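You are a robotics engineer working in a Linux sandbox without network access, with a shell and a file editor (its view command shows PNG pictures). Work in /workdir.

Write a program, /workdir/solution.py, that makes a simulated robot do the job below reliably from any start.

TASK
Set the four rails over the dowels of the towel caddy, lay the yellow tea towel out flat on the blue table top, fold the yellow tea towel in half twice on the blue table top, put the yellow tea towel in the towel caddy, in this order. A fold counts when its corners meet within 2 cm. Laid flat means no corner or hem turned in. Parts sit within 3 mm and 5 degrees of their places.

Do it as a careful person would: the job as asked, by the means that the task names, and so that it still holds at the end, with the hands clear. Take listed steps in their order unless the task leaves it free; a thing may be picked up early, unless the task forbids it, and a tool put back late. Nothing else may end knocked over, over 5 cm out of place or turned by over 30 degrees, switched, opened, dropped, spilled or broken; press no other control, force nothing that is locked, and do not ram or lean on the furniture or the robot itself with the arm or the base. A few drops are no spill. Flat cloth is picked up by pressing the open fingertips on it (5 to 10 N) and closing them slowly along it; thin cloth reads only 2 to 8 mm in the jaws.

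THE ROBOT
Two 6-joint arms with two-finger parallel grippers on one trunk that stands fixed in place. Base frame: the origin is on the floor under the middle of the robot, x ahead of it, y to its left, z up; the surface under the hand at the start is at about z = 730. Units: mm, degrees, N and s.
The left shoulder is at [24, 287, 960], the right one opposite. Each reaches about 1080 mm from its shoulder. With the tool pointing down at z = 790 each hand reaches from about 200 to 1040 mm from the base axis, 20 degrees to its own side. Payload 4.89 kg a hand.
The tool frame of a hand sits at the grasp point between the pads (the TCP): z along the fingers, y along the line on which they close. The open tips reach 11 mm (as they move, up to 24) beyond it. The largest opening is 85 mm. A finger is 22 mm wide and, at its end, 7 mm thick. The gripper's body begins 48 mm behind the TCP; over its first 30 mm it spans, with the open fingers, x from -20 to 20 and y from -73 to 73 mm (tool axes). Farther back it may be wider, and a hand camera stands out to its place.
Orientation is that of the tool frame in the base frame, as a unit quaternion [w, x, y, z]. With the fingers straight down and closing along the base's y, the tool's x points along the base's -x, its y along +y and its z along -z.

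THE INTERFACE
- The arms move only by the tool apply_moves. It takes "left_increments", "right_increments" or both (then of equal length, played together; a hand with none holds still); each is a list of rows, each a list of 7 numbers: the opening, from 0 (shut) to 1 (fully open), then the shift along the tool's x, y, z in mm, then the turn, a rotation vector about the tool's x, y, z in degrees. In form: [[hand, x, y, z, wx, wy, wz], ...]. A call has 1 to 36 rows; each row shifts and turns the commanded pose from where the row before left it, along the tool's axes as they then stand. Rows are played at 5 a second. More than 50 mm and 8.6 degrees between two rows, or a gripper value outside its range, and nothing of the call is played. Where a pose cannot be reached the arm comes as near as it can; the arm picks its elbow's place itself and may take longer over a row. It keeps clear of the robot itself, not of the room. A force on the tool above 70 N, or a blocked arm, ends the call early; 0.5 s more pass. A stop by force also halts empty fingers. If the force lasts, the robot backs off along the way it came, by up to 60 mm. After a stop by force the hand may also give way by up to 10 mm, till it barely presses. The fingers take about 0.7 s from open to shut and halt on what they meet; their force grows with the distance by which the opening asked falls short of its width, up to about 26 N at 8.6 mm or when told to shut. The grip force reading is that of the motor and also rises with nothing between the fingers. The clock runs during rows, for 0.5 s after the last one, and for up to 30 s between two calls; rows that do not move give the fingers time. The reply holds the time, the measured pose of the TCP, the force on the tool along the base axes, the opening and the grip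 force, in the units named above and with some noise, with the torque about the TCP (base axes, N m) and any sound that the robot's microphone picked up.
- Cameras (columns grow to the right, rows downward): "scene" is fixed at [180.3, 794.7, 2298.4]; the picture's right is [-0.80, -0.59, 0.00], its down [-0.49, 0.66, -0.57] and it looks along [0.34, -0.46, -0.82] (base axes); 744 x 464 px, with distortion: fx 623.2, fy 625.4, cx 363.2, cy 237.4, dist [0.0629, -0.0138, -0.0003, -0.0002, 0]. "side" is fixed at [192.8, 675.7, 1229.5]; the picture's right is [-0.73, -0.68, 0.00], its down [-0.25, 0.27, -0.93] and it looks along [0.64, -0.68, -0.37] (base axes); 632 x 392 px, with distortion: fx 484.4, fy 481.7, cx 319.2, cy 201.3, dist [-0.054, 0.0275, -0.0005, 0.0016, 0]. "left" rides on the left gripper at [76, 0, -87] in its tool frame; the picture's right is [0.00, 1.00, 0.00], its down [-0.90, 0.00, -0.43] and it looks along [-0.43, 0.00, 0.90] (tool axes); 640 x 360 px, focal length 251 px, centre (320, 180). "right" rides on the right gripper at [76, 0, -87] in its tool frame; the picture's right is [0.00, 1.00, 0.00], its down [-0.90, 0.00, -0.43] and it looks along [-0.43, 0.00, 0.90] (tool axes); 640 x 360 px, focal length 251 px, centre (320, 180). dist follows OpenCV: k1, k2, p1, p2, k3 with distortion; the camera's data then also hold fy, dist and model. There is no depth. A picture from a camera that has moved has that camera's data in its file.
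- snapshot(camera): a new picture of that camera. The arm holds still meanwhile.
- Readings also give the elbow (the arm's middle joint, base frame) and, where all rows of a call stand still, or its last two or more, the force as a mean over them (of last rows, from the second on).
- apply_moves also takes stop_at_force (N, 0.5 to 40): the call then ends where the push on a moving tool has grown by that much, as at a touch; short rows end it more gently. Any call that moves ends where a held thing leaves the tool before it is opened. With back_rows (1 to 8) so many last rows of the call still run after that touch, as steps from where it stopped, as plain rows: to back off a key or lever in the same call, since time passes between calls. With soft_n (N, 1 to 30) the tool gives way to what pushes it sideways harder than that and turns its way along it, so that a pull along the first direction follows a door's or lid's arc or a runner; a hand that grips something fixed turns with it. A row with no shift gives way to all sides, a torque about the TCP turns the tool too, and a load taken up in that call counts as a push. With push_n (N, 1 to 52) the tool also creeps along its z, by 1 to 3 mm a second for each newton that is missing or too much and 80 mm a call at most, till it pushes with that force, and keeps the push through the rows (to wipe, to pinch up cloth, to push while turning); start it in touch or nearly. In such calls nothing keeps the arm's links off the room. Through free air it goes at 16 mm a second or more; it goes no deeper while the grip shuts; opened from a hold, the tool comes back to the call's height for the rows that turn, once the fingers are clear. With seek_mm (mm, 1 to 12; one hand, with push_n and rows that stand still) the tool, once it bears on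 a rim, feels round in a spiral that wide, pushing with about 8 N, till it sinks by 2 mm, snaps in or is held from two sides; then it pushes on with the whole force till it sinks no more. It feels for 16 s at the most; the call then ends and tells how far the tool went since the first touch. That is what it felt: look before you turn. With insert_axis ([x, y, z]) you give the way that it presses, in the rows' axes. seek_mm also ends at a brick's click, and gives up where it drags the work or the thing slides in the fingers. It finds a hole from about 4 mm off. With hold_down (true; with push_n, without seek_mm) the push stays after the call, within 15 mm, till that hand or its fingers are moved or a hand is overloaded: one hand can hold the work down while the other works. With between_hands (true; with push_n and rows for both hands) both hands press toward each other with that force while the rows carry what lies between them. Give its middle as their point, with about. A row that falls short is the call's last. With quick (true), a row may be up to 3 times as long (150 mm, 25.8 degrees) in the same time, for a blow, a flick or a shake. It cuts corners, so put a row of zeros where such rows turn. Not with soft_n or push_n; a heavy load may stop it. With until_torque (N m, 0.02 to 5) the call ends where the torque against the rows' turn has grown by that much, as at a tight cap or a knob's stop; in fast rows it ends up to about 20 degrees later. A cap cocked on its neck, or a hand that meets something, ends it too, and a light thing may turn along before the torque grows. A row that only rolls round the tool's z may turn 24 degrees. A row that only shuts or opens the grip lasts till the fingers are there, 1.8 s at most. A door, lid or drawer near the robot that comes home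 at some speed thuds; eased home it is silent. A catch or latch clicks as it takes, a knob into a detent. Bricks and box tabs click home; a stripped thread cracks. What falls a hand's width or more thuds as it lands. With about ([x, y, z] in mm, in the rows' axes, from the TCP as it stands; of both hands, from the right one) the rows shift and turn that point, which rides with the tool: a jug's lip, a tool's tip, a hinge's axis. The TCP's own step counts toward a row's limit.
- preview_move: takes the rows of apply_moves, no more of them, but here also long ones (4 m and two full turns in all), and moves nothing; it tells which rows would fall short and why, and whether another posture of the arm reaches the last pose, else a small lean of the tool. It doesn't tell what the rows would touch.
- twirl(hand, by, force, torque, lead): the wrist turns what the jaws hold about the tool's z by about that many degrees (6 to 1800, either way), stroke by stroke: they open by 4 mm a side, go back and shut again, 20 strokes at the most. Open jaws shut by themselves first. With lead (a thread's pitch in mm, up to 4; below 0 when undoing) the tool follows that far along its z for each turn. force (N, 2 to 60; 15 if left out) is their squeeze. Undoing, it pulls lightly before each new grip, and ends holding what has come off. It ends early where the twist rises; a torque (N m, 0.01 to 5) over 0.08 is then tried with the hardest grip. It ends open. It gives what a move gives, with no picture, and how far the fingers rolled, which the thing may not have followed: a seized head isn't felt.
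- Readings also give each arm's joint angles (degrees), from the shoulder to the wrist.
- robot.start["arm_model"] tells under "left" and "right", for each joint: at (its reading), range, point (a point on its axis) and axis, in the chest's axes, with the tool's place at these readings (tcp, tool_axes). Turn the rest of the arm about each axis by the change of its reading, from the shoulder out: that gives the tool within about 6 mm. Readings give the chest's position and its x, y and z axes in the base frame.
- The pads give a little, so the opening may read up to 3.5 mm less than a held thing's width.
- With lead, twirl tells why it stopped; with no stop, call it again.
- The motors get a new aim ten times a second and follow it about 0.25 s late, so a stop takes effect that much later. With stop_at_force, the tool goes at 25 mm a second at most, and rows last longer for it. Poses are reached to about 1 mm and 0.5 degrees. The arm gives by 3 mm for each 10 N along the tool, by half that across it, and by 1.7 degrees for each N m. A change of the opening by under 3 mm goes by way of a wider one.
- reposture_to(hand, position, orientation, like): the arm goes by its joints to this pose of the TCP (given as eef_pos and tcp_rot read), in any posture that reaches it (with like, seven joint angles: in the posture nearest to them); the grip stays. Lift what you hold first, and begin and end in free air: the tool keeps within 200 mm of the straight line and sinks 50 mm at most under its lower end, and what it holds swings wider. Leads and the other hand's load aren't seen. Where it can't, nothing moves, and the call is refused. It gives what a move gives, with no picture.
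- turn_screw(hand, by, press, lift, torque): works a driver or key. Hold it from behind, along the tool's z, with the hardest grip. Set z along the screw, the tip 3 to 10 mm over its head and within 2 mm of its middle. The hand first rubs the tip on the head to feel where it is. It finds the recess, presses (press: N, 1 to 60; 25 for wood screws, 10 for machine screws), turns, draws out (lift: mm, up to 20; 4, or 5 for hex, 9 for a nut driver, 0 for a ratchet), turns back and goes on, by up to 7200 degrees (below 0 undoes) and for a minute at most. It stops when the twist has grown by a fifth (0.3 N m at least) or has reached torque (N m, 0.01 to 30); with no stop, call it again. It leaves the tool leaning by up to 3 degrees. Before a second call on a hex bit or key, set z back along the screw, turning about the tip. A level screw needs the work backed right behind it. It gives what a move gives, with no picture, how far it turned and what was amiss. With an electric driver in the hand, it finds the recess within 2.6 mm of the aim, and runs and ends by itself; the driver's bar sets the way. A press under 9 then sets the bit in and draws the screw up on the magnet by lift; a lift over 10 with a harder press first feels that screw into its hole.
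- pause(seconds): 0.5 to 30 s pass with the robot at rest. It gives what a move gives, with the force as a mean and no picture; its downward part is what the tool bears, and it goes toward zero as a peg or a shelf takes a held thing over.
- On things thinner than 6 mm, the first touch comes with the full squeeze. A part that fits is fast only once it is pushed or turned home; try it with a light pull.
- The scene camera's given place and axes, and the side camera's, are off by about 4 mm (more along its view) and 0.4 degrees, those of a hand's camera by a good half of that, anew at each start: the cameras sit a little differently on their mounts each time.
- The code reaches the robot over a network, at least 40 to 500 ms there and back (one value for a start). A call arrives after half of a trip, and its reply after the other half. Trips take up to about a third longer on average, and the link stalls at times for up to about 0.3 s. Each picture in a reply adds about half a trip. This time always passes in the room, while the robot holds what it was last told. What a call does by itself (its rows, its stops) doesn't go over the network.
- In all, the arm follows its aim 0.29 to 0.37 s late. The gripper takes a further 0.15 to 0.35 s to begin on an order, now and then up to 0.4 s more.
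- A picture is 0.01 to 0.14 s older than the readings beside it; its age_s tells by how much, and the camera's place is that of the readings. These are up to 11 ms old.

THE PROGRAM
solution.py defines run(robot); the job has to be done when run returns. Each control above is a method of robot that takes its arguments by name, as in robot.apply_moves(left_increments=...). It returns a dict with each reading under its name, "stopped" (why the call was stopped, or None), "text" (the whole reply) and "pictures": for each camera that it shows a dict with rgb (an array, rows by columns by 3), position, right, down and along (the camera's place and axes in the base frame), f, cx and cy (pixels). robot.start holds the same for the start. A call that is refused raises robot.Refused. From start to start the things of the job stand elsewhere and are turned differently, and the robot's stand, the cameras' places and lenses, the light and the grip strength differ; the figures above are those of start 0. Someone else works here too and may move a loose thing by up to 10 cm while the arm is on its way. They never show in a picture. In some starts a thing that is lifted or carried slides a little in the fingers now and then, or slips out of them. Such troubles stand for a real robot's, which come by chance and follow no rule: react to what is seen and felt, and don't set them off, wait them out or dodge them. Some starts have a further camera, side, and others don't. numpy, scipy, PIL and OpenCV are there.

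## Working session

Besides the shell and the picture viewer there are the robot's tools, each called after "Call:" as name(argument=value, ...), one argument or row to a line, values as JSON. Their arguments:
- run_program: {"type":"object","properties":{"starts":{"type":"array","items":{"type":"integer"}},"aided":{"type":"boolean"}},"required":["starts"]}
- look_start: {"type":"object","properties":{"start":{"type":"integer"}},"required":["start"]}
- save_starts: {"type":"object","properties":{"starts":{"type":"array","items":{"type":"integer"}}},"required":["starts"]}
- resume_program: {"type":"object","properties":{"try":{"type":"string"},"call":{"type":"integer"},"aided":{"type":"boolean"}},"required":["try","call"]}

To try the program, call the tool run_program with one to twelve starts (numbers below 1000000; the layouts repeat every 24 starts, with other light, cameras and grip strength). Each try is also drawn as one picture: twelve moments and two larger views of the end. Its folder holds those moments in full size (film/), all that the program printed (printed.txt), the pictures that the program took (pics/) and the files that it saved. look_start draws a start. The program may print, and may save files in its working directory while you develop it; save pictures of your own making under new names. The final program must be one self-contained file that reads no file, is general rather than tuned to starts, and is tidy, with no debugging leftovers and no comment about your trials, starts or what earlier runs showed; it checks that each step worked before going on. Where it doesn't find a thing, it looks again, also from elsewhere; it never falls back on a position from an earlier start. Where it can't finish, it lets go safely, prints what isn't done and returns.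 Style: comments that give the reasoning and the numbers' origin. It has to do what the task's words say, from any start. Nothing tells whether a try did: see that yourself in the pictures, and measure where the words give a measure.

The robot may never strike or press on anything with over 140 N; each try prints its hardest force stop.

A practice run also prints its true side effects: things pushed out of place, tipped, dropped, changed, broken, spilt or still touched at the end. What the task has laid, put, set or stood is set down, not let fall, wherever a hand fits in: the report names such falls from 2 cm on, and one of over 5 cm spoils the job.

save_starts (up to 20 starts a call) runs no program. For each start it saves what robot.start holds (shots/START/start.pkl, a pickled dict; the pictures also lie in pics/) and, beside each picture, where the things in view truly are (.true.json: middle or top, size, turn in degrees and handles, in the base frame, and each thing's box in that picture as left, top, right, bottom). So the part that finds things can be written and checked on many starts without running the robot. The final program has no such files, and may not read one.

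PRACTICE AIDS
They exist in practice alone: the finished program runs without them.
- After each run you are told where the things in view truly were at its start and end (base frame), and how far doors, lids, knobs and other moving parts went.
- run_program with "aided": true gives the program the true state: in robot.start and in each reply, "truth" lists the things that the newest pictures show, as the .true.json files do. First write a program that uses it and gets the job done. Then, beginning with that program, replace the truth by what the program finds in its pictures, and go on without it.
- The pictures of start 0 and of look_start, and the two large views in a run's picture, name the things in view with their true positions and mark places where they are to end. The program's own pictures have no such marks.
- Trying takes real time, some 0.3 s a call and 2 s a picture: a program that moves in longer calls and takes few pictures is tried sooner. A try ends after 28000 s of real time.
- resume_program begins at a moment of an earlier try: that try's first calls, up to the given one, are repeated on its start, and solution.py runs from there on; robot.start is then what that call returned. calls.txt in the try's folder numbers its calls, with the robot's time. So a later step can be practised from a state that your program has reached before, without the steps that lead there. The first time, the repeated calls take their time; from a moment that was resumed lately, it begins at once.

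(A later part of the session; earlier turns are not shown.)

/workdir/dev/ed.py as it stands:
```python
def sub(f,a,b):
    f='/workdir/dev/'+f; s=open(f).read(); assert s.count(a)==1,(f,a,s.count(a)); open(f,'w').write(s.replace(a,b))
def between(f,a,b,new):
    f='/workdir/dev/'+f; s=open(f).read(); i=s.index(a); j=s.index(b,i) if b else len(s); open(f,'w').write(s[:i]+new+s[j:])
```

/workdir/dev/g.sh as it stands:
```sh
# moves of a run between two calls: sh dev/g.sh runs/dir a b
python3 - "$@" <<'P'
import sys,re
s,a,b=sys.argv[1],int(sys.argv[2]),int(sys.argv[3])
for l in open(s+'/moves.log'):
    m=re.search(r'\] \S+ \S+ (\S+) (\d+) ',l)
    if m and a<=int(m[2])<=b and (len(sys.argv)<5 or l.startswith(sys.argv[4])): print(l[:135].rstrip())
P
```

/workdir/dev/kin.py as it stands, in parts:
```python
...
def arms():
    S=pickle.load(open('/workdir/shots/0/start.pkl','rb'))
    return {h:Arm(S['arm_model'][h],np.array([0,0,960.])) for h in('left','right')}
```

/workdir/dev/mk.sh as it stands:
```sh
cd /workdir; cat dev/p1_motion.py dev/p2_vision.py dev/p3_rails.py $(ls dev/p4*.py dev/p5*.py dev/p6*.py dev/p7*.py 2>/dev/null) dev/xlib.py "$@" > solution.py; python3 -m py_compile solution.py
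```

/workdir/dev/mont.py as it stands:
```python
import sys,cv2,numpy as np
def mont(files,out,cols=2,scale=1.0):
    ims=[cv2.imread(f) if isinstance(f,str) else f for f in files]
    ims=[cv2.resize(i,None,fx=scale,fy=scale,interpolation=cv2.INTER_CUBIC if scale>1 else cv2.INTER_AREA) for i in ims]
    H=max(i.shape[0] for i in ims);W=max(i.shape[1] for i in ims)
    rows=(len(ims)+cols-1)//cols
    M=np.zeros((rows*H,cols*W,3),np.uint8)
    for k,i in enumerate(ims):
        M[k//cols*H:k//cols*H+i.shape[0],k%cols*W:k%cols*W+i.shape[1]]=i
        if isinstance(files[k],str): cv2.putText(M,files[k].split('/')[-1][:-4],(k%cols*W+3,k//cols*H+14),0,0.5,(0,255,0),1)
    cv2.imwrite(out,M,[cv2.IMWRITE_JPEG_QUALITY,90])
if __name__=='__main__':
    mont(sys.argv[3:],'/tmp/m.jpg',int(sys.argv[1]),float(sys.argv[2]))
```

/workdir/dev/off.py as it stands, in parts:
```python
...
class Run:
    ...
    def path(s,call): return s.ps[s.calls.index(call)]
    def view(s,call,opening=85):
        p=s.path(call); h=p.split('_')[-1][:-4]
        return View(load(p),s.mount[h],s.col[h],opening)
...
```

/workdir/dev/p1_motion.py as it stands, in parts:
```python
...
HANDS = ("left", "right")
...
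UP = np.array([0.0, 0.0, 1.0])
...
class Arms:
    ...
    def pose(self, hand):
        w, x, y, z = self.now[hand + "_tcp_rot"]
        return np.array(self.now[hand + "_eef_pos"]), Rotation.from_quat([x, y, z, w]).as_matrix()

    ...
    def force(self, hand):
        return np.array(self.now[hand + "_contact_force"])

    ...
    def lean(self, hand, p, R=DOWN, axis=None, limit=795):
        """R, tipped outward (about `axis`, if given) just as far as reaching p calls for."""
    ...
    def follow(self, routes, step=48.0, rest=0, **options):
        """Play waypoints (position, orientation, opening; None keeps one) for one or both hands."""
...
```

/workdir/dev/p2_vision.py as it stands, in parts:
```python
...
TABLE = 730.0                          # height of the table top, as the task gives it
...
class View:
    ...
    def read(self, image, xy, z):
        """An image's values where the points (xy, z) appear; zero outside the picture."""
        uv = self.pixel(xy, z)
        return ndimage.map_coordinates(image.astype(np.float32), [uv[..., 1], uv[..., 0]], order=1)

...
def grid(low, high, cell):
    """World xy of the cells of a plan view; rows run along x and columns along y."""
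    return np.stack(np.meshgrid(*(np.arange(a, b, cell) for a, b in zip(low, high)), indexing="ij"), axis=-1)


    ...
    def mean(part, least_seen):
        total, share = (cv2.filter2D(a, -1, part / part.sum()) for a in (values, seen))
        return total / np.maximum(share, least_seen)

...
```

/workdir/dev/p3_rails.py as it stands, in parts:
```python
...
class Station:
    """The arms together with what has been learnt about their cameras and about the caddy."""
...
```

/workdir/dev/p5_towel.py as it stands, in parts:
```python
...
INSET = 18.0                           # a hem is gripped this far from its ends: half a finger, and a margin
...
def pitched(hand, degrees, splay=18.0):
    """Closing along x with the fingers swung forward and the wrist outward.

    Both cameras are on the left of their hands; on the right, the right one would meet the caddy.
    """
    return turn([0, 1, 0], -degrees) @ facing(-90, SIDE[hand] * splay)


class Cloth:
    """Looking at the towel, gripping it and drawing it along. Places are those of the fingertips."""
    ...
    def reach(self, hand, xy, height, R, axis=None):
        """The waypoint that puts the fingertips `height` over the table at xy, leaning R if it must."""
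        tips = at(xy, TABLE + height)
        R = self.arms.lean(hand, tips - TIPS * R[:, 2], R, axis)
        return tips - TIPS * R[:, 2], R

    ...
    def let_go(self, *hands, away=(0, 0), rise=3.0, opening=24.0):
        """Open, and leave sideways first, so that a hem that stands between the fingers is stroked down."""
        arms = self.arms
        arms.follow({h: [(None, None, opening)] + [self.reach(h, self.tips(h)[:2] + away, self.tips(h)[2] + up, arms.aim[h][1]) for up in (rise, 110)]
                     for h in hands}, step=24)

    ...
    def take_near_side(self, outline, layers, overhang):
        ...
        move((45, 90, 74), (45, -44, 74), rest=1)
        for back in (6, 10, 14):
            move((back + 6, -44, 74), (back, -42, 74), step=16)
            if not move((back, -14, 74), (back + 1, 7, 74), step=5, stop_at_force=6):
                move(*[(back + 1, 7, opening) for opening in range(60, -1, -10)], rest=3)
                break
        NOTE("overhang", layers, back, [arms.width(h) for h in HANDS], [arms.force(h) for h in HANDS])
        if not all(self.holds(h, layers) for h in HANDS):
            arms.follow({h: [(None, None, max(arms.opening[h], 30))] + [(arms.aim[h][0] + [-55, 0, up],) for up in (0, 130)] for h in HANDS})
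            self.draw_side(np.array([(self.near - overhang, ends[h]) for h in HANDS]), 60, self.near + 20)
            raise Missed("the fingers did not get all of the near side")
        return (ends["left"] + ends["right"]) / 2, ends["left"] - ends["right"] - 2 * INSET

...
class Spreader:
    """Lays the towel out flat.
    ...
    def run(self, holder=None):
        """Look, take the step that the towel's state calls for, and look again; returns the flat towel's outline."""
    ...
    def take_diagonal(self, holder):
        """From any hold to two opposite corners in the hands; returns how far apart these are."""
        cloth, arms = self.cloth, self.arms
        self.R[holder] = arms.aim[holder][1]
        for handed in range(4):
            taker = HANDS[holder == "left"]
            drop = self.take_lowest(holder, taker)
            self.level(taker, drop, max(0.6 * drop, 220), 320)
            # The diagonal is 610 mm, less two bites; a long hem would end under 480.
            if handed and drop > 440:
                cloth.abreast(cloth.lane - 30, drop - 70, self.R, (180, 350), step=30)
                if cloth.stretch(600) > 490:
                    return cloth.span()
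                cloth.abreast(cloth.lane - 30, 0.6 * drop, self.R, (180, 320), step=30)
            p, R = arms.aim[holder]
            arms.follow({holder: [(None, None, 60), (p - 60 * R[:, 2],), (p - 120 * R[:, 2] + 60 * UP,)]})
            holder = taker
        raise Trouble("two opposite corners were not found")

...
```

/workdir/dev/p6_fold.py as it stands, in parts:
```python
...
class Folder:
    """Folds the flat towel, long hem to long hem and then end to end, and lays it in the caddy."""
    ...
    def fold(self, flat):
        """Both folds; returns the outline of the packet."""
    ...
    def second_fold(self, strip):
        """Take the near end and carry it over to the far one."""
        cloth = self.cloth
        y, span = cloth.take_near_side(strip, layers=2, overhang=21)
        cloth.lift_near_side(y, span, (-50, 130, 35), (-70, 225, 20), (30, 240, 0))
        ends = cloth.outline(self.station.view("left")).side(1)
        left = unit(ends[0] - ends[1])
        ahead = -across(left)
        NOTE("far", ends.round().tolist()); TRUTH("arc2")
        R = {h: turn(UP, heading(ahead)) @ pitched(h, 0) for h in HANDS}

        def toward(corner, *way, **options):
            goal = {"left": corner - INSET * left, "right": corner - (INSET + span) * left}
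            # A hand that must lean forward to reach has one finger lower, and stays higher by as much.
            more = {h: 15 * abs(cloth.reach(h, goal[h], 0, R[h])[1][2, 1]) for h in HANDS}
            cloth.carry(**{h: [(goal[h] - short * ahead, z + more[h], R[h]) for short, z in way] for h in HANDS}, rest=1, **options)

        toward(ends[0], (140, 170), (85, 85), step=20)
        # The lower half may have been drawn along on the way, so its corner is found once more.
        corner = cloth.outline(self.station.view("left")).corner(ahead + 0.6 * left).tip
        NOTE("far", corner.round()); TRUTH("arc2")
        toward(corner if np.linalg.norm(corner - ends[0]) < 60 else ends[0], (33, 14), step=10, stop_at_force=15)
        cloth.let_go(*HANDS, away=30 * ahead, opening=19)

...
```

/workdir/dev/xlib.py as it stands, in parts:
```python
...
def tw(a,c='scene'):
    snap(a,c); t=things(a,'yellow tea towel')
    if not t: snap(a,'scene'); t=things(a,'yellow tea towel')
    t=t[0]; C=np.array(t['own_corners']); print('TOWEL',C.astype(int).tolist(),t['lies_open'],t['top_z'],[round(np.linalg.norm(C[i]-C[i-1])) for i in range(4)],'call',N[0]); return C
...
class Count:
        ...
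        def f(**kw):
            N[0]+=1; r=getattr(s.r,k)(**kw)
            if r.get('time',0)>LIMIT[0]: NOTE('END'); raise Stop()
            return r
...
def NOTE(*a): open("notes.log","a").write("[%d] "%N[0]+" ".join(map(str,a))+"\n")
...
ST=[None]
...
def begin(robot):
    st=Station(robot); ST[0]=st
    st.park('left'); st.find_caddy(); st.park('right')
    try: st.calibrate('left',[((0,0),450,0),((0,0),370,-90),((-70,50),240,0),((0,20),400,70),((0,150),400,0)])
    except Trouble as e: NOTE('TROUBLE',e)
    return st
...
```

```bash
cd /workdir && python3 - <<'E'
exec(open('/workdir/dev/off.py').read())
ims=[]
for d in ('052_start61','052_start70','052_start77','052_start66','051_start52','052_start62'):
    r=Run('runs/'+d); L=r.notes
    i=[k for k,l in enumerate(L) if 'STEP second_fold' in l][0]
    S=' '.join(L[i:i+16]); c=int(re.search(r'\[(\d+)\] SEEN',S)[1]); 
    F=np.array(json.loads(re.search(r'TRUE  (\[\[.*?\]\])',S)[1])); print(d,c,F.tolist()); 
    v=r.view(c); m=F[:,:2].mean(0)+[-40,-80]
    plan=grid(m-[70,120],m+[70,120],0.5); ims.append(np.stack([v.read(v.rgb[...,k],plan,TABLE+8) for k in (2,1,0)],-1).astype(np.uint8)[::-1,::-1])
mont(ims,'/tmp/m.jpg',3,1)
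E
for s in 61 70 77; do c=$(grep "far \[[0-9]" runs/052_start$s/notes.log | tail -1| sed 's/\[\([0-9]*\)\].*/\1/'); sh dev/g.sh runs/052_start$s $((c-1)) $((c+3)); done
```

```text
052_start61 294 [[898, 259, 735], [885, 266, 734], [895, 265, 731], [876, 263, 737]]
052_start70 384 [[862, 374, 734], [867, 378, 732], [869, 377, 731], [861, 370, 747]]
052_start77 261 [[870, 378, 731], [869, 369, 734], [850, 369, 737], [874, 371, 731]]
052_start66 366 [[884, 369, 735], [871, 371, 736], [880, 369, 731], [879, 369, 752]]
051_start52 306 [[865, 264, 745], [872, 268, 731], [878, 271, 733], [862, 267, 736]]
052_start62 282 [[875, 317, 731], [867, 315, 736], [869, 312, 735], [872, 319, 734]]
left 0.1 [797.3 256.9 837.8] [798.1, 258.3, 835.6] [1.2, -0.6, 0.0] 2.4 31.7 590.3 287
right 0.4 [800.1  95.8 840.5] [798.8, 93.8, 839.3] [-0.1, -0.1, -0.1] 2.3 31.6 590.3 287
left 0.1 [850.7 257.8 766.8] [848.8, 258.4, 768.7] [-0.3, -0.4, 1.2] 2.4 32.4 595.4 289
right 0.7 [852.5  96.1 769.3] [853.5, 97.1, 771.2] [0.4, 0.3, 1.6] 2.3 32.1 595.4 289
left 0.1 [878.8 258.9 878.7] [877.9, 258.6, 878.2] [0.8, 0.5, 0.4] 19.7 0.1 598.1 290
right 0.5 [880.6  95.8 880.1] [878.3, 95.0, 879.4] [-0.4, -0.3, 0.5] 19.5 0.1 598.1 290
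right 0.5 [880.6  95.8 930. ] [878.5, 94.9, 928.6] [0.8, 0.5, 0.4] 19.5 0.0 599.3 291
left 0.8 [786.8 360.2 837.8] [787.5, 359.6, 835.4] [0.4, -0.5, -0.7] 2.4 34.6 785.5 377
right 0.2 [793.1 201.5 844. ] [792.6, 200.9, 842.7] [-0.2, 0.3, -0.4] 2.7 9.2 785.5 377
left 0.7 [840.2 362.9 766.8] [840.9, 362.6, 766.2] [1.1, -0.7, -0.4] 2.4 34.6 790.5 379
right 0.2 [842.2 200.8 770.5] [842.2, 201.9, 771.4] [-0.4, 0.3, 0.2] 2.7 9.3 790.5 379
left 0.6 [870.9 364.1 876.2] [869.4, 366.9, 877.0] [-0.5, -0.3, 0.2] 19.7 0.0 793.2 380
right 0.3 [870.6 202.2 880. ] [868.7, 201.8, 880.1] [0.0, -0.8, 0.1] 19.0 0.1 793.2 380
right 0.3 [870.6 202.2 930. ] [869.5, 201.4, 930.2] [-0.1, 0.0, 0.5] 19.0 0.1 794.4 381
left 0.5 [786.2 357.9 837.8] [787.2, 357.5, 834.3] [-0.2, 0.8, 0.8] 2.4 37.6 475.6 254
right 0.4 [792.6 197.1 843.4] [793.3, 195.0, 842.9] [-0.2, 0.0, -0.2] 2.4 37.9 475.6 254
left 0.5 [836.6 362.1 766.8] [835.4, 361.2, 767.1] [0.0, -1.1, 3.4] 2.4 38.2 480.4 256
right 0.3 [839.5 198.5 770.6] [838.5, 198.7, 770.1] [-0.6, -0.3, 0.0] 2.4 38.3 480.4 256
left 0.5 [865.4 362.7 877.1] [865.2, 361.9, 875.9] [-0.2, 0.8, 0.3] 19.4 0.1 484.0 257
right 0.5 [866.  198.4 878.1] [867.5, 198.1, 876.8] [0.2, 0.0, -0.1] 19.5 0.1 484.0 257
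right 0.5 [866.  198.4 930. ] [867.6, 198.3, 927.9] [-0.4, 0.6, -0.2] 19.5 0.1 485.1 258
```

View /tmp/m.jpg

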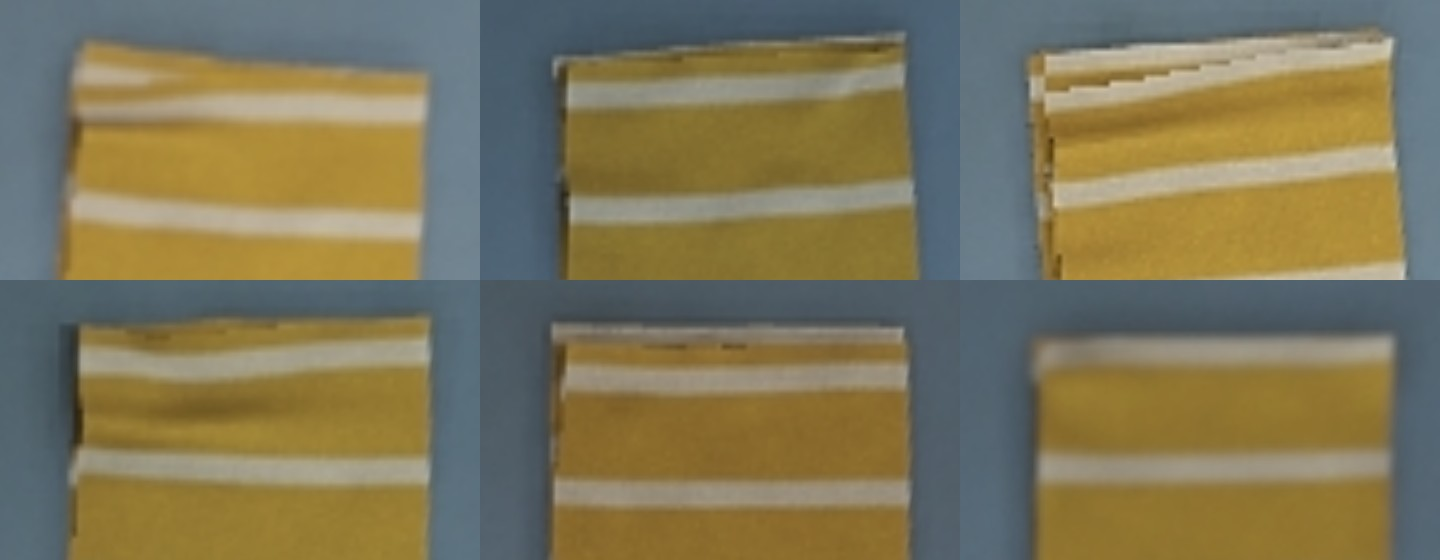

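```bash
cd /workdir && for s in 77 61 66; do awk '/FLAT/{f=1} f' runs/052_start$s/notes.log | grep -E "TRUE|overhang" | head -9 | cut -c1-130; echo; done; python3 - <<'E'
exec(open('/workdir/dev/off.py').read())
ims=[]
for d in ('052_start61','052_start77','052_start66'):
    r=Run('runs/'+d); L=r.notes
    i=[k for k,l in enumerate(L) if 'STEP second_fold' in l][0]
    S=' '.join(L[i:i+16]); c=int(L[i][1:L[i].index(']')]); 
    v=r.view(c); m=np.array([830,270.])
    plan=grid(m-[290,140],m+[290,140],1.0); ims.append(np.rot90(np.stack([v.read(v.rgb[...,k],plan,TABLE+8) for k in (2,1,0)],-1).astype(np.uint8)).copy())
    c=int(re.search(r'\[(\d+)\] far \[\d',S)[1]); ims.append(cv2.imread(r.path(c))[40:320,30:610])
mont(ims,'/tmp/m.jpg',2,1.1)
E
```

```text
[232] TRUE  [[614,634,731],[616,138,733],[618,141,731],[622,637,731]] 0.5 743.0 [9, 496, 4, 496]
[241] TRUE  [[1081,376,731],[592,359,733],[594,356,731],[1085,369,731]] 0.51 743.0 [8, 489, 4, 491]
[247] TRUE edge [[1055,366,731],[564,360,727],[572,357,717],[1058,359,731]] 0.5 739.0 [8, 491, 13, 486]
[251] overhang 2 6 [2.4, 2.4] [array([ 0.6, -0.1,  4.4]), array([ 0.2, -0.4,  0.2])]
[253] TRUE arc2 [[870,375,731],[616,351,987],[615,353,979],[874,369,731]] 0.29 987.0 [7, 361, 8, 359]
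[255] TRUE arc2 [[870,375,731],[788,360,831],[787,361,824],[874,369,731]] 0.27 837.0 [7, 130, 7, 128]
[261] TRUE  [[870,378,731],[869,369,734],[850,369,737],[874,371,731]] 0.26 748.0 [8, 10, 19, 25]
[277] TRUE  [[606,155,731],[608,164,734],[628,162,736],[603,162,731]] 0.26 748.0 [8, 10, 20, 25]
[283] TRUE edge [[562,156,725],[563,164,728],[576,164,740],[560,162,720]] 0.26 745.0 [8, 9, 18, 26]

[265] TRUE  [[620,39,733],[616,529,734],[618,540,731],[622,42,731]] 0.51 742.0 [4, 490, 12, 498]
[274] TRUE  [[597,269,733],[1071,283,734],[1081,283,731],[600,267,731]] 0.5 749.0 [4, 474, 10, 481]
[280] TRUE edge [[567,267,730],[1054,269,734],[1064,268,731],[571,264,727]] 0.52 741.0 [6, 487, 10, 493]
[284] overhang 2 6 [2.4, 2.3] [array([ 0.4, -0.2,  1.4]), array([0.9, 0.6, 2.6])]
[286] TRUE arc2 [[615,264,981],[874,269,734],[884,269,731],[615,261,977]] 0.3 981.0 [5, 358, 10, 365]
[288] TRUE arc2 [[798,263,825],[874,270,734],[884,269,731],[798,261,822]] 0.27 826.0 [4, 119, 10, 125]
[294] TRUE  [[898,259,735],[885,266,734],[895,265,731],[876,263,737]] 0.26 755.0 [22, 15, 10, 20]
[310] TRUE  [[609,66,735],[622,60,733],[612,61,731],[631,63,737]] 0.26 757.0 [22, 14, 10, 20]
[316] TRUE edge [[560,68,735],[573,62,733],[564,63,724],[572,68,737]] 0.27 757.0 [12, 14, 13, 16]

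[337] TRUE  [[619,140,733],[620,628,733],[622,638,731],[622,141,731]] 0.51 741.0 [4, 488, 10, 497]
[346] TRUE  [[595,365,733],[1074,381,732],[1084,380,731],[597,363,731]] 0.51 743.0 [3, 479, 10, 487]
[352] TRUE edge [[565,366,727],[1049,368,732],[1059,367,731],[567,363,724]] 0.51 739.0 [5, 484, 10, 492]
[356] overhang 2 6 [3.0, 2.5] [array([ 0.6, -0.2,  5.4]), array([-0.4,  0.3, -0.3])]
[358] TRUE arc2 [[617,359,987],[860,374,732],[870,373,731],[616,357,985]] 0.28 987.0 [3, 353, 10, 360]
[360] TRUE arc2 [[787,359,832],[860,374,732],[870,373,731],[786,357,831]] 0.25 836.0 [2, 125, 10, 132]
[366] TRUE  [[884,369,735],[871,371,736],[880,369,731],[879,369,752]] 0.25 755.0 [18, 13, 10, 21]
[382] TRUE  [[612,164,734],[627,161,736],[619,163,731],[617,164,751]] 0.26 753.0 [18, 15, 10, 20]
[388] TRUE edge [[561,169,725],[578,163,734],[569,165,729],[564,167,745]] 0.26 752.0 [20, 20, 10, 17]
```

View /tmp/m.jpg

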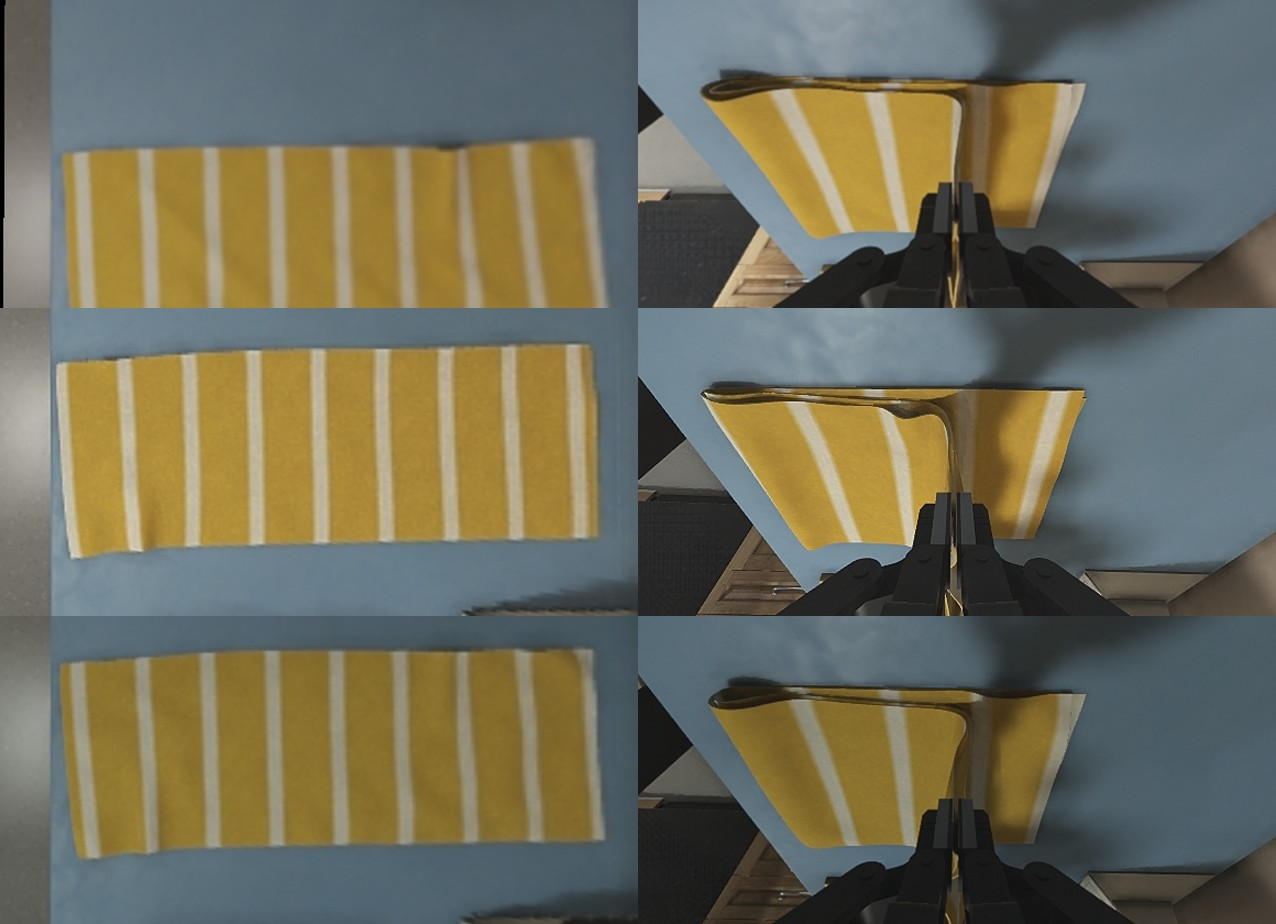

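```bash
cd /workdir && cat > dev/ex27.py <<'E'
def gap(C): return round(max(np.linalg.norm(p-q) for p in C for q in C),1)
def main(robot):
    st=Station(robot); ST[0]=st; a=st.arms
    c=Cloth.__new__(Cloth); c.station=st; c.arms=a
    C=tw(a,'left'); print('gap',gap(C))
    corner=np.array([np.sort(C[:,0])[-2],C[:,1].max()]); R={h:pitched(h,0) for h in HANDS}
    goal={'left':corner-[0,12],'right':corner-[0,165]}
    for z in (13,11,9):
        more={h:8*abs(c.reach(h,goal[h],0,R[h])[1][2,1]) for h in HANDS}
        a.follow({h:[(*c.reach(h,goal[h]-[90,0],40,R[h]),0)] for h in HANDS},rest=1)
        a.follow({h:[c.reach(h,goal[h]-[s,0],zz+more[h],R[h]) for s,zz in ((70,z),(-10,z))] for h in HANDS},step=12)
        print(z,[(a.pose(h)[0]+24*a.pose(h)[1][:,2]).round().tolist() for h in HANDS],[a.force(h).tolist() for h in HANDS])
        a.follow({h:[c.reach(h,goal[h]+[10,0],110,R[h])] for h in HANDS})
        C=tw(a,'left'); print('gap',gap(C))
E
sh dev/mk.sh dev/ex27.py
```

```text
(no output)
```

Call:
resume_program(
  try="052_start77",
  call=257,
  aided=true,
)

```text
start 77: the program ran to its end; ended at 502 s after 13 calls; force stops 0; side effects: none; picture: runs/053_start77/film.png
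truly, at the start (base frame, mm): caddy rail middle [771.0, -194.0, 750.0], turned -3.0 degrees; caddy rail middle [822.0, -276.0, 750.0], turned -8.0 degrees; caddy rail middle [709.0, -325.0, 750.0], turned -179.0 degrees; caddy rail middle [843.0, -412.0, 750.0], turned 25.0 degrees; yellow tea towel middle [841.0, 341.0, 753.0], its own corners [[927.0, 387.0, 731.0], [903.0, 262.0, 731.0], [837.0, 311.0, 803.0], [865.0, 443.0, 742.0]], 22% lying open; blue table top top [860.0, 110.0, 730.0], turned -90.0 degrees; towel caddy top [785.0, -25.0, 742.0], turned -90.0 degrees; towel caddy middle [785.0, -25.0, 743.0], turned -90.0 degrees; caddy leaflet middle [1044.0, -80.0, 870.0], turned -90.0 degrees
truly, at the end (base frame, mm): caddy rail middle [935.0, -26.0, 762.0], turned 90.0 degrees; caddy rail middle [635.0, -25.0, 762.0], turned 90.0 degrees; caddy rail middle [786.0, 91.0, 762.0], turned 180.0 degrees; caddy rail middle [785.0, -142.0, 762.0], turned 0.0 degrees; yellow tea towel middle [769.0, 277.0, 734.0], its own corners [[875.0, 379.0, 731.0], [875.0, 371.0, 734.0], [858.0, 369.0, 736.0], [879.0, 373.0, 731.0]], 26% lying open; blue table top top [860.0, 110.0, 730.0], turned -90.0 degrees; towel caddy top [785.0, -25.0, 742.0], turned -90.0 degrees; towel caddy middle [785.0, -25.0, 743.0], turned -90.0 degrees; caddy leaflet middle [1044.0, -80.0, 870.0], turned -90.0 degrees
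TOWEL [[870, 378, 731], [869, 369, 734], [850, 369, 737], [874, 371, 731]] 0.26 748.0 [8, 10, 19, 25] call 1
gap 24.8
13 [[880.0, 365.0, 744.0], [879.0, 212.0, 746.0]] [[0.4, -0.5, 0.3], [-0.1, -0.4, -0.1]]
TOWEL [[870, 378, 732], [870, 369, 734], [853, 368, 736], [874, 372, 731]] 0.26 752.0 [7, 9, 17, 22] call 5
gap 22.0
11 [[878.0, 365.0, 741.0], [883.0, 213.0, 743.0]] [[0.1, 0.4, 0.0], [-0.6, -0.5, -0.1]]
TOWEL [[870, 378, 732], [870, 369, 734], [852, 368, 736], [874, 372, 731]] 0.26 752.0 [7, 9, 18, 23] call 9
gap 22.9
9 [[882.0, 366.0, 739.0], [881.0, 213.0, 741.0]] [[0.4, 0.8, -1.5], [0.1, 0.2, 1.0]]
TOWEL [[875, 379, 731], [875, 371, 734], [858, 369, 736], [879, 373, 731]] 0.26 752.0 [7, 9, 17, 22] call 13
gap 22.0
```

```bash
cd /workdir && ls runs/053_start77/pics | head && python3 - <<'E'
exec(open('/workdir/dev/off.py').read())
ps=sorted(glob.glob('runs/053_start77/pics/*left.png'))
mont([cv2.imread(p)[0:260,60:580] for p in ps[-4:]],'/tmp/m.jpg',2,1.3)
E
```

```text
302_left.json
302_left.png
306_left.json
306_left.png
310_left.json
310_left.png
315_left.json
315_left.png
```

View /tmp/m.jpg

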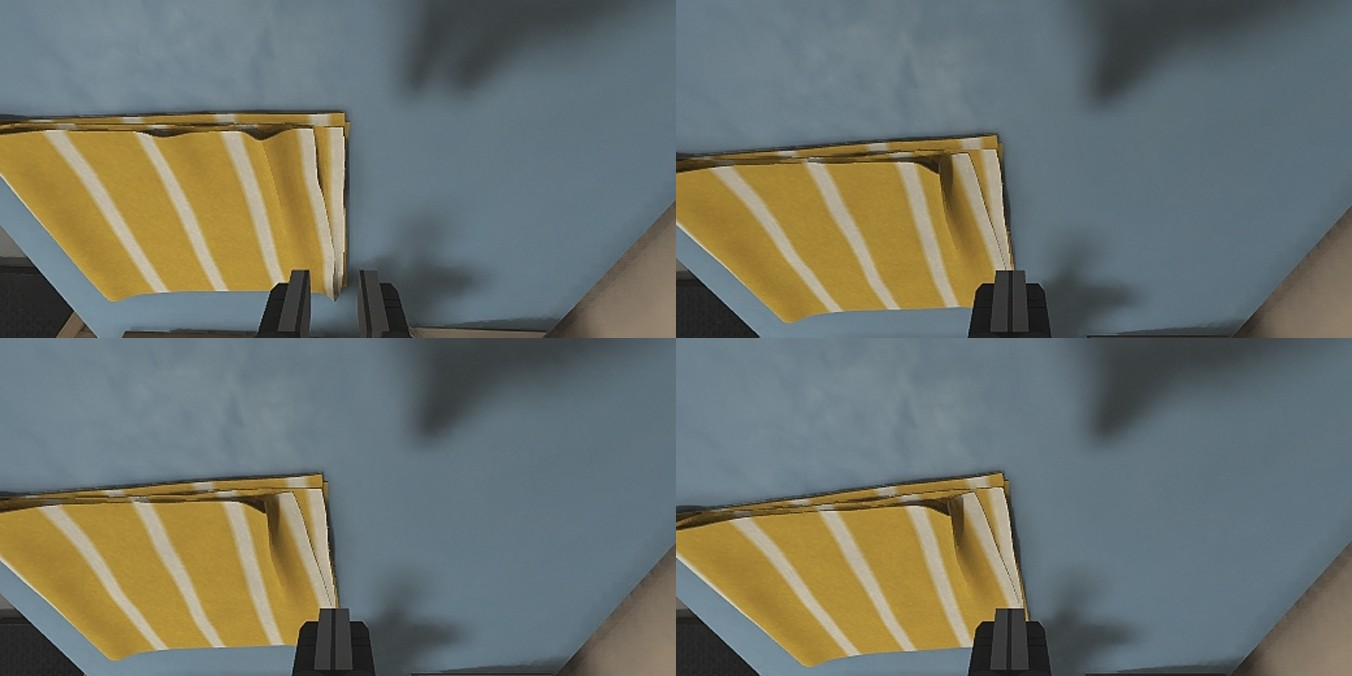

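```bash
cd /workdir && cat > /tmp/st5.py <<'E'
import sys,glob,re,json,numpy as np
np.set_printoptions(suppress=True,linewidth=220)
for d in sorted(sum([glob.glob('runs/%s_*'%a) for a in sys.argv[1:]],[])):
    L=open(d+'/notes.log').read().split('\n')
    for i,l in enumerate(L):
        if 'STEP second_fold' not in l: continue
        S=L[i:i+14]
        def TR(tag,S=S): return [np.array(json.loads(re.search(r'\[\[.*\]\]',x)[0]),float) for x in S if ' TRUE '+tag+' [[' in x]
        try: B=TR('',L[i-1:i])[0]; E=TR('edge')[0]; A=TR('arc2'); F=TR('')[0]; tz=re.search(r'TRUE  \S+ \S+ (\S+)',' '.join(S))[1]
        except Exception: continue
        if any('TROUBLE' in x for x in S[:10]): continue
        up=np.where(E[:,0]<700)[0]
        # the strip's lower layer: lower at both ends on average
        t,s=sorted(up,key=lambda k:B[k,2]+B[k^1,2]+E[k,2]+E[k^1,2])
        if abs(F[t]-F[s])[1]>40: continue
        ov=lambda k: np.hypot(585-E[k,0],max(732-E[k,2],0))
        print(d[5:],'strip dx',B[s,0]-B[t,0],'edge',(E[t]-[585,0,730])[[0,2]],(E[s]-[585,0,730])[[0,2]],'dy',E[t,1]-E[s,1],'bite',A[0][t,2]-993+24,A[0][s,2]-993+24,'| result top-second',F[t]-F[s],'far bottom-third',F[t^1,0]-F[s^1,0],'topz',tz)
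E
python3 /tmp/st5.py 049 051 052
```

```text
049_start38 strip dx 2.0 edge [-12. -13.] [-14.  -8.] dy -1.0 bite -14.0 16.0 | result top-second [-13.  -4.  13.] far bottom-third 4.0 topz 751.0
049_start40 strip dx -3.0 edge [-16. -11.] [-21.  -7.] dy -3.0 bite 18.0 22.0 | result top-second [-1. -4.  9.] far bottom-third 8.0 topz 755.0
049_start40 strip dx 2.0 edge [-19. -13.] [-21.  -7.] dy 0.0 bite 21.0 20.0 | result top-second [2. 0. 4.] far bottom-third 5.0 topz 747.0
049_start41 strip dx -2.0 edge [-18.  -8.] [-21.  -6.] dy -2.0 bite 16.0 18.0 | result top-second [-3. -1.  4.] far bottom-third 9.0 topz 754.0
049_start44 strip dx 4.0 edge [-21.  -7.] [-18.  -3.] dy 0.0 bite 17.0 13.0 | result top-second [ 2. -1.  2.] far bottom-third 2.0 topz 747.0
049_start44 strip dx 5.0 edge [-18.  -8.] [-15.  -1.] dy 0.0 bite 14.0 10.0 | result top-second [-4.  1.  5.] far bottom-third 3.0 topz 750.0
049_start45 strip dx -2.0 edge [-21.  -9.] [-23.  -6.] dy -2.0 bite 18.0 21.0 | result top-second [0. 1. 6.] far bottom-third 6.0 topz 747.0
049_start47 strip dx -4.0 edge [-15. -13.] [-20. -10.] dy -4.0 bite 15.0 19.0 | result top-second [-4. -4.  5.] far bottom-third 10.0 topz 758.0
049_start48 strip dx 16.0 edge [-25. -13.] [-14.   3.] dy -4.0 bite 22.0 10.0 | result top-second [ 6. -4.  2.] far bottom-third -3.0 topz 746.0
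051_start49 strip dx 4.0 edge [-23. -14.] [-21.  -8.] dy -10.0 bite 22.0 21.0 | result top-second [-3. -8.  4.] far bottom-third -5.0 topz 747.0
051_start52 strip dx 14.0 edge [-17. -10.] [-7.  6.] dy -1.0 bite 12.0 1.0 | result top-second [ 3. -3.  9.] far bottom-third -6.0 topz 754.0
051_start53 strip dx -6.0 edge [-13.  -1.] [-19.  -1.] dy 6.0 bite 1.0 12.0 | result top-second [-12.   9.  -7.] far bottom-third 13.0 topz 759.0
051_start54 strip dx 1.0 edge [-19. -14.] [-23.  -7.] dy -2.0 bite 22.0 22.0 | result top-second [-1. -2.  2.] far bottom-third 5.0 topz 750.0
051_start55 strip dx -4.0 edge [-17.  -7.] [-20.  -5.] dy -3.0 bite 10.0 13.0 | result top-second [-3. -2.  4.] far bottom-third 7.0 topz 758.0
051_start56 strip dx -1.0 edge [-20.  -9.] [-22. -11.] dy 12.0 bite 20.0 21.0 | result top-second [-1.  6.  0.] far bottom-third 8.0 topz 752.0
051_start57 strip dx -2.0 edge [-20.  -7.] [-22.  -6.] dy -1.0 bite 17.0 20.0 | result top-second [-2.  0.  3.] far bottom-third 8.0 topz 754.0
051_start59 strip dx 2.0 edge [-20. -10.] [-19.  -7.] dy 1.0 bite 16.0 16.0 | result top-second [ 2. -1.  2.] far bottom-third 1.0 topz 747.0
052_start61 strip dx -3.0 edge [-14.  -3.] [-18.   0.] dy -3.0 bite 8.0 12.0 | result top-second [-22.   4.   2.] far bottom-third 10.0 topz 755.0
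052_start62 strip dx 3.0 edge [-17.  -9.] [-15.  -6.] dy 1.0 bite 6.0 10.0 | result top-second [-2.  3.  1.] far bottom-third 3.0 topz 747.0
052_start63 strip dx 1.0 edge [-16.  -6.] [-16.  -2.] dy -1.0 bite 17.0 17.0 | result top-second [ 0. -1.  5.] far bottom-third 4.0 topz 746.0
052_start64 strip dx 0.0 edge [-19.  -8.] [-21.  -2.] dy 0.0 bite 16.0 17.0 | result top-second [-1.  0.  4.] far bottom-third 6.0 topz 753.0
052_start66 strip dx -2.0 edge [-18.  -6.] [-20.  -3.] dy -3.0 bite 16.0 18.0 | result top-second [-5.  0. 17.] far bottom-third 9.0 topz 755.0
052_start67 strip dx -8.0 edge [-11.  -1.] [-20.  -1.] dy 7.0 bite 8.0 17.0 | result top-second [-4.  3.  8.] far bottom-third 9.0 topz 758.0
052_start68 strip dx 1.0 edge [-16.  -6.] [-16.  -4.] dy 0.0 bite 15.0 15.0 | result top-second [ 5. -3.  4.] far bottom-third 6.0 topz 748.0
052_start70 strip dx 6.0 edge [-15. -10.] [-13.   0.] dy -3.0 bite 14.0 10.0 | result top-second [-1. -4. 13.] far bottom-third 2.0 topz 749.0
052_start73 strip dx -8.0 edge [-16.  -5.] [-24.  -5.] dy 8.0 bite 13.0 22.0 | result top-second [-7.  6.  5.] far bottom-third 11.0 topz 756.0
052_start74 strip dx -5.0 edge [-14.  -2.] [-20.   1.] dy 1.0 bite 8.0 15.0 | result top-second [-1.  1.  1.] far bottom-third 11.0 topz 756.0
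052_start77 strip dx -2.0 edge [-13. -13.] [-21.  -3.] dy -3.0 bite 10.0 18.0 | result top-second [-19.   0.   3.] far bottom-third 4.0 topz 748.0
```

```bash
cd /workdir && python3 - <<'E'
import sys; sys.path.insert(0,'dev')
from ed import *
sub('p5_towel.py','[-55, 0, up]','[-33, 0, up]')
sub('p5_towel.py','''            p, R = arms.aim[holder]
            arms.follow({holder: [(None, None, 60), (p - 60 * R[:, 2],), (p - 120 * R[:, 2] + 60 * UP,)]})
''','''            p, R = arms.aim[holder]
            clear = p - 120 * R[:, 2] + 60 * UP
            arms.follow({holder: [(None, None, 60), (p - 60 * R[:, 2],), (clear, arms.lean(holder, clear, R))]})
''')
sub('p6_fold.py','layers=2, overhang=21','layers=2, overhang=26')
sub('p6_fold.py','''            goal = {"left": corner - INSET * left, "right": corner - (INSET + span) * left}
''','''            # Blur puts a rim 3 mm too far out and a tip 3 mm too far in, so the grip is nearer the rim than planned.
            goal = {"left": corner - (INSET - 6) * left, "right": corner - (INSET - 6 + span) * left}
''')
sub('p6_fold.py','(33, 14), step=10','(39, 14), step=10')
sub('p6_fold.py','cloth.let_go(*HANDS, away=30 * ahead, opening=19)','cloth.let_go(*HANDS, away=52 * ahead, rise=-2, opening=19)')
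E
cat > dev/ex28.py <<'E'
def main(robot):
    LIMIT[0]=640
    st=begin(robot); c=Cloth(st); f=Folder(c)
    o=Spreader(c).run(); NOTE('FLAT',st.arms.now['time'])
    try:
        o=f.fold(o); NOTE('DONE',st.arms.now['time'])
    except Trouble as e: NOTE('TROUBLE',e)
E
sh dev/mk.sh dev/ex28.py
```

```text
(no output)
```

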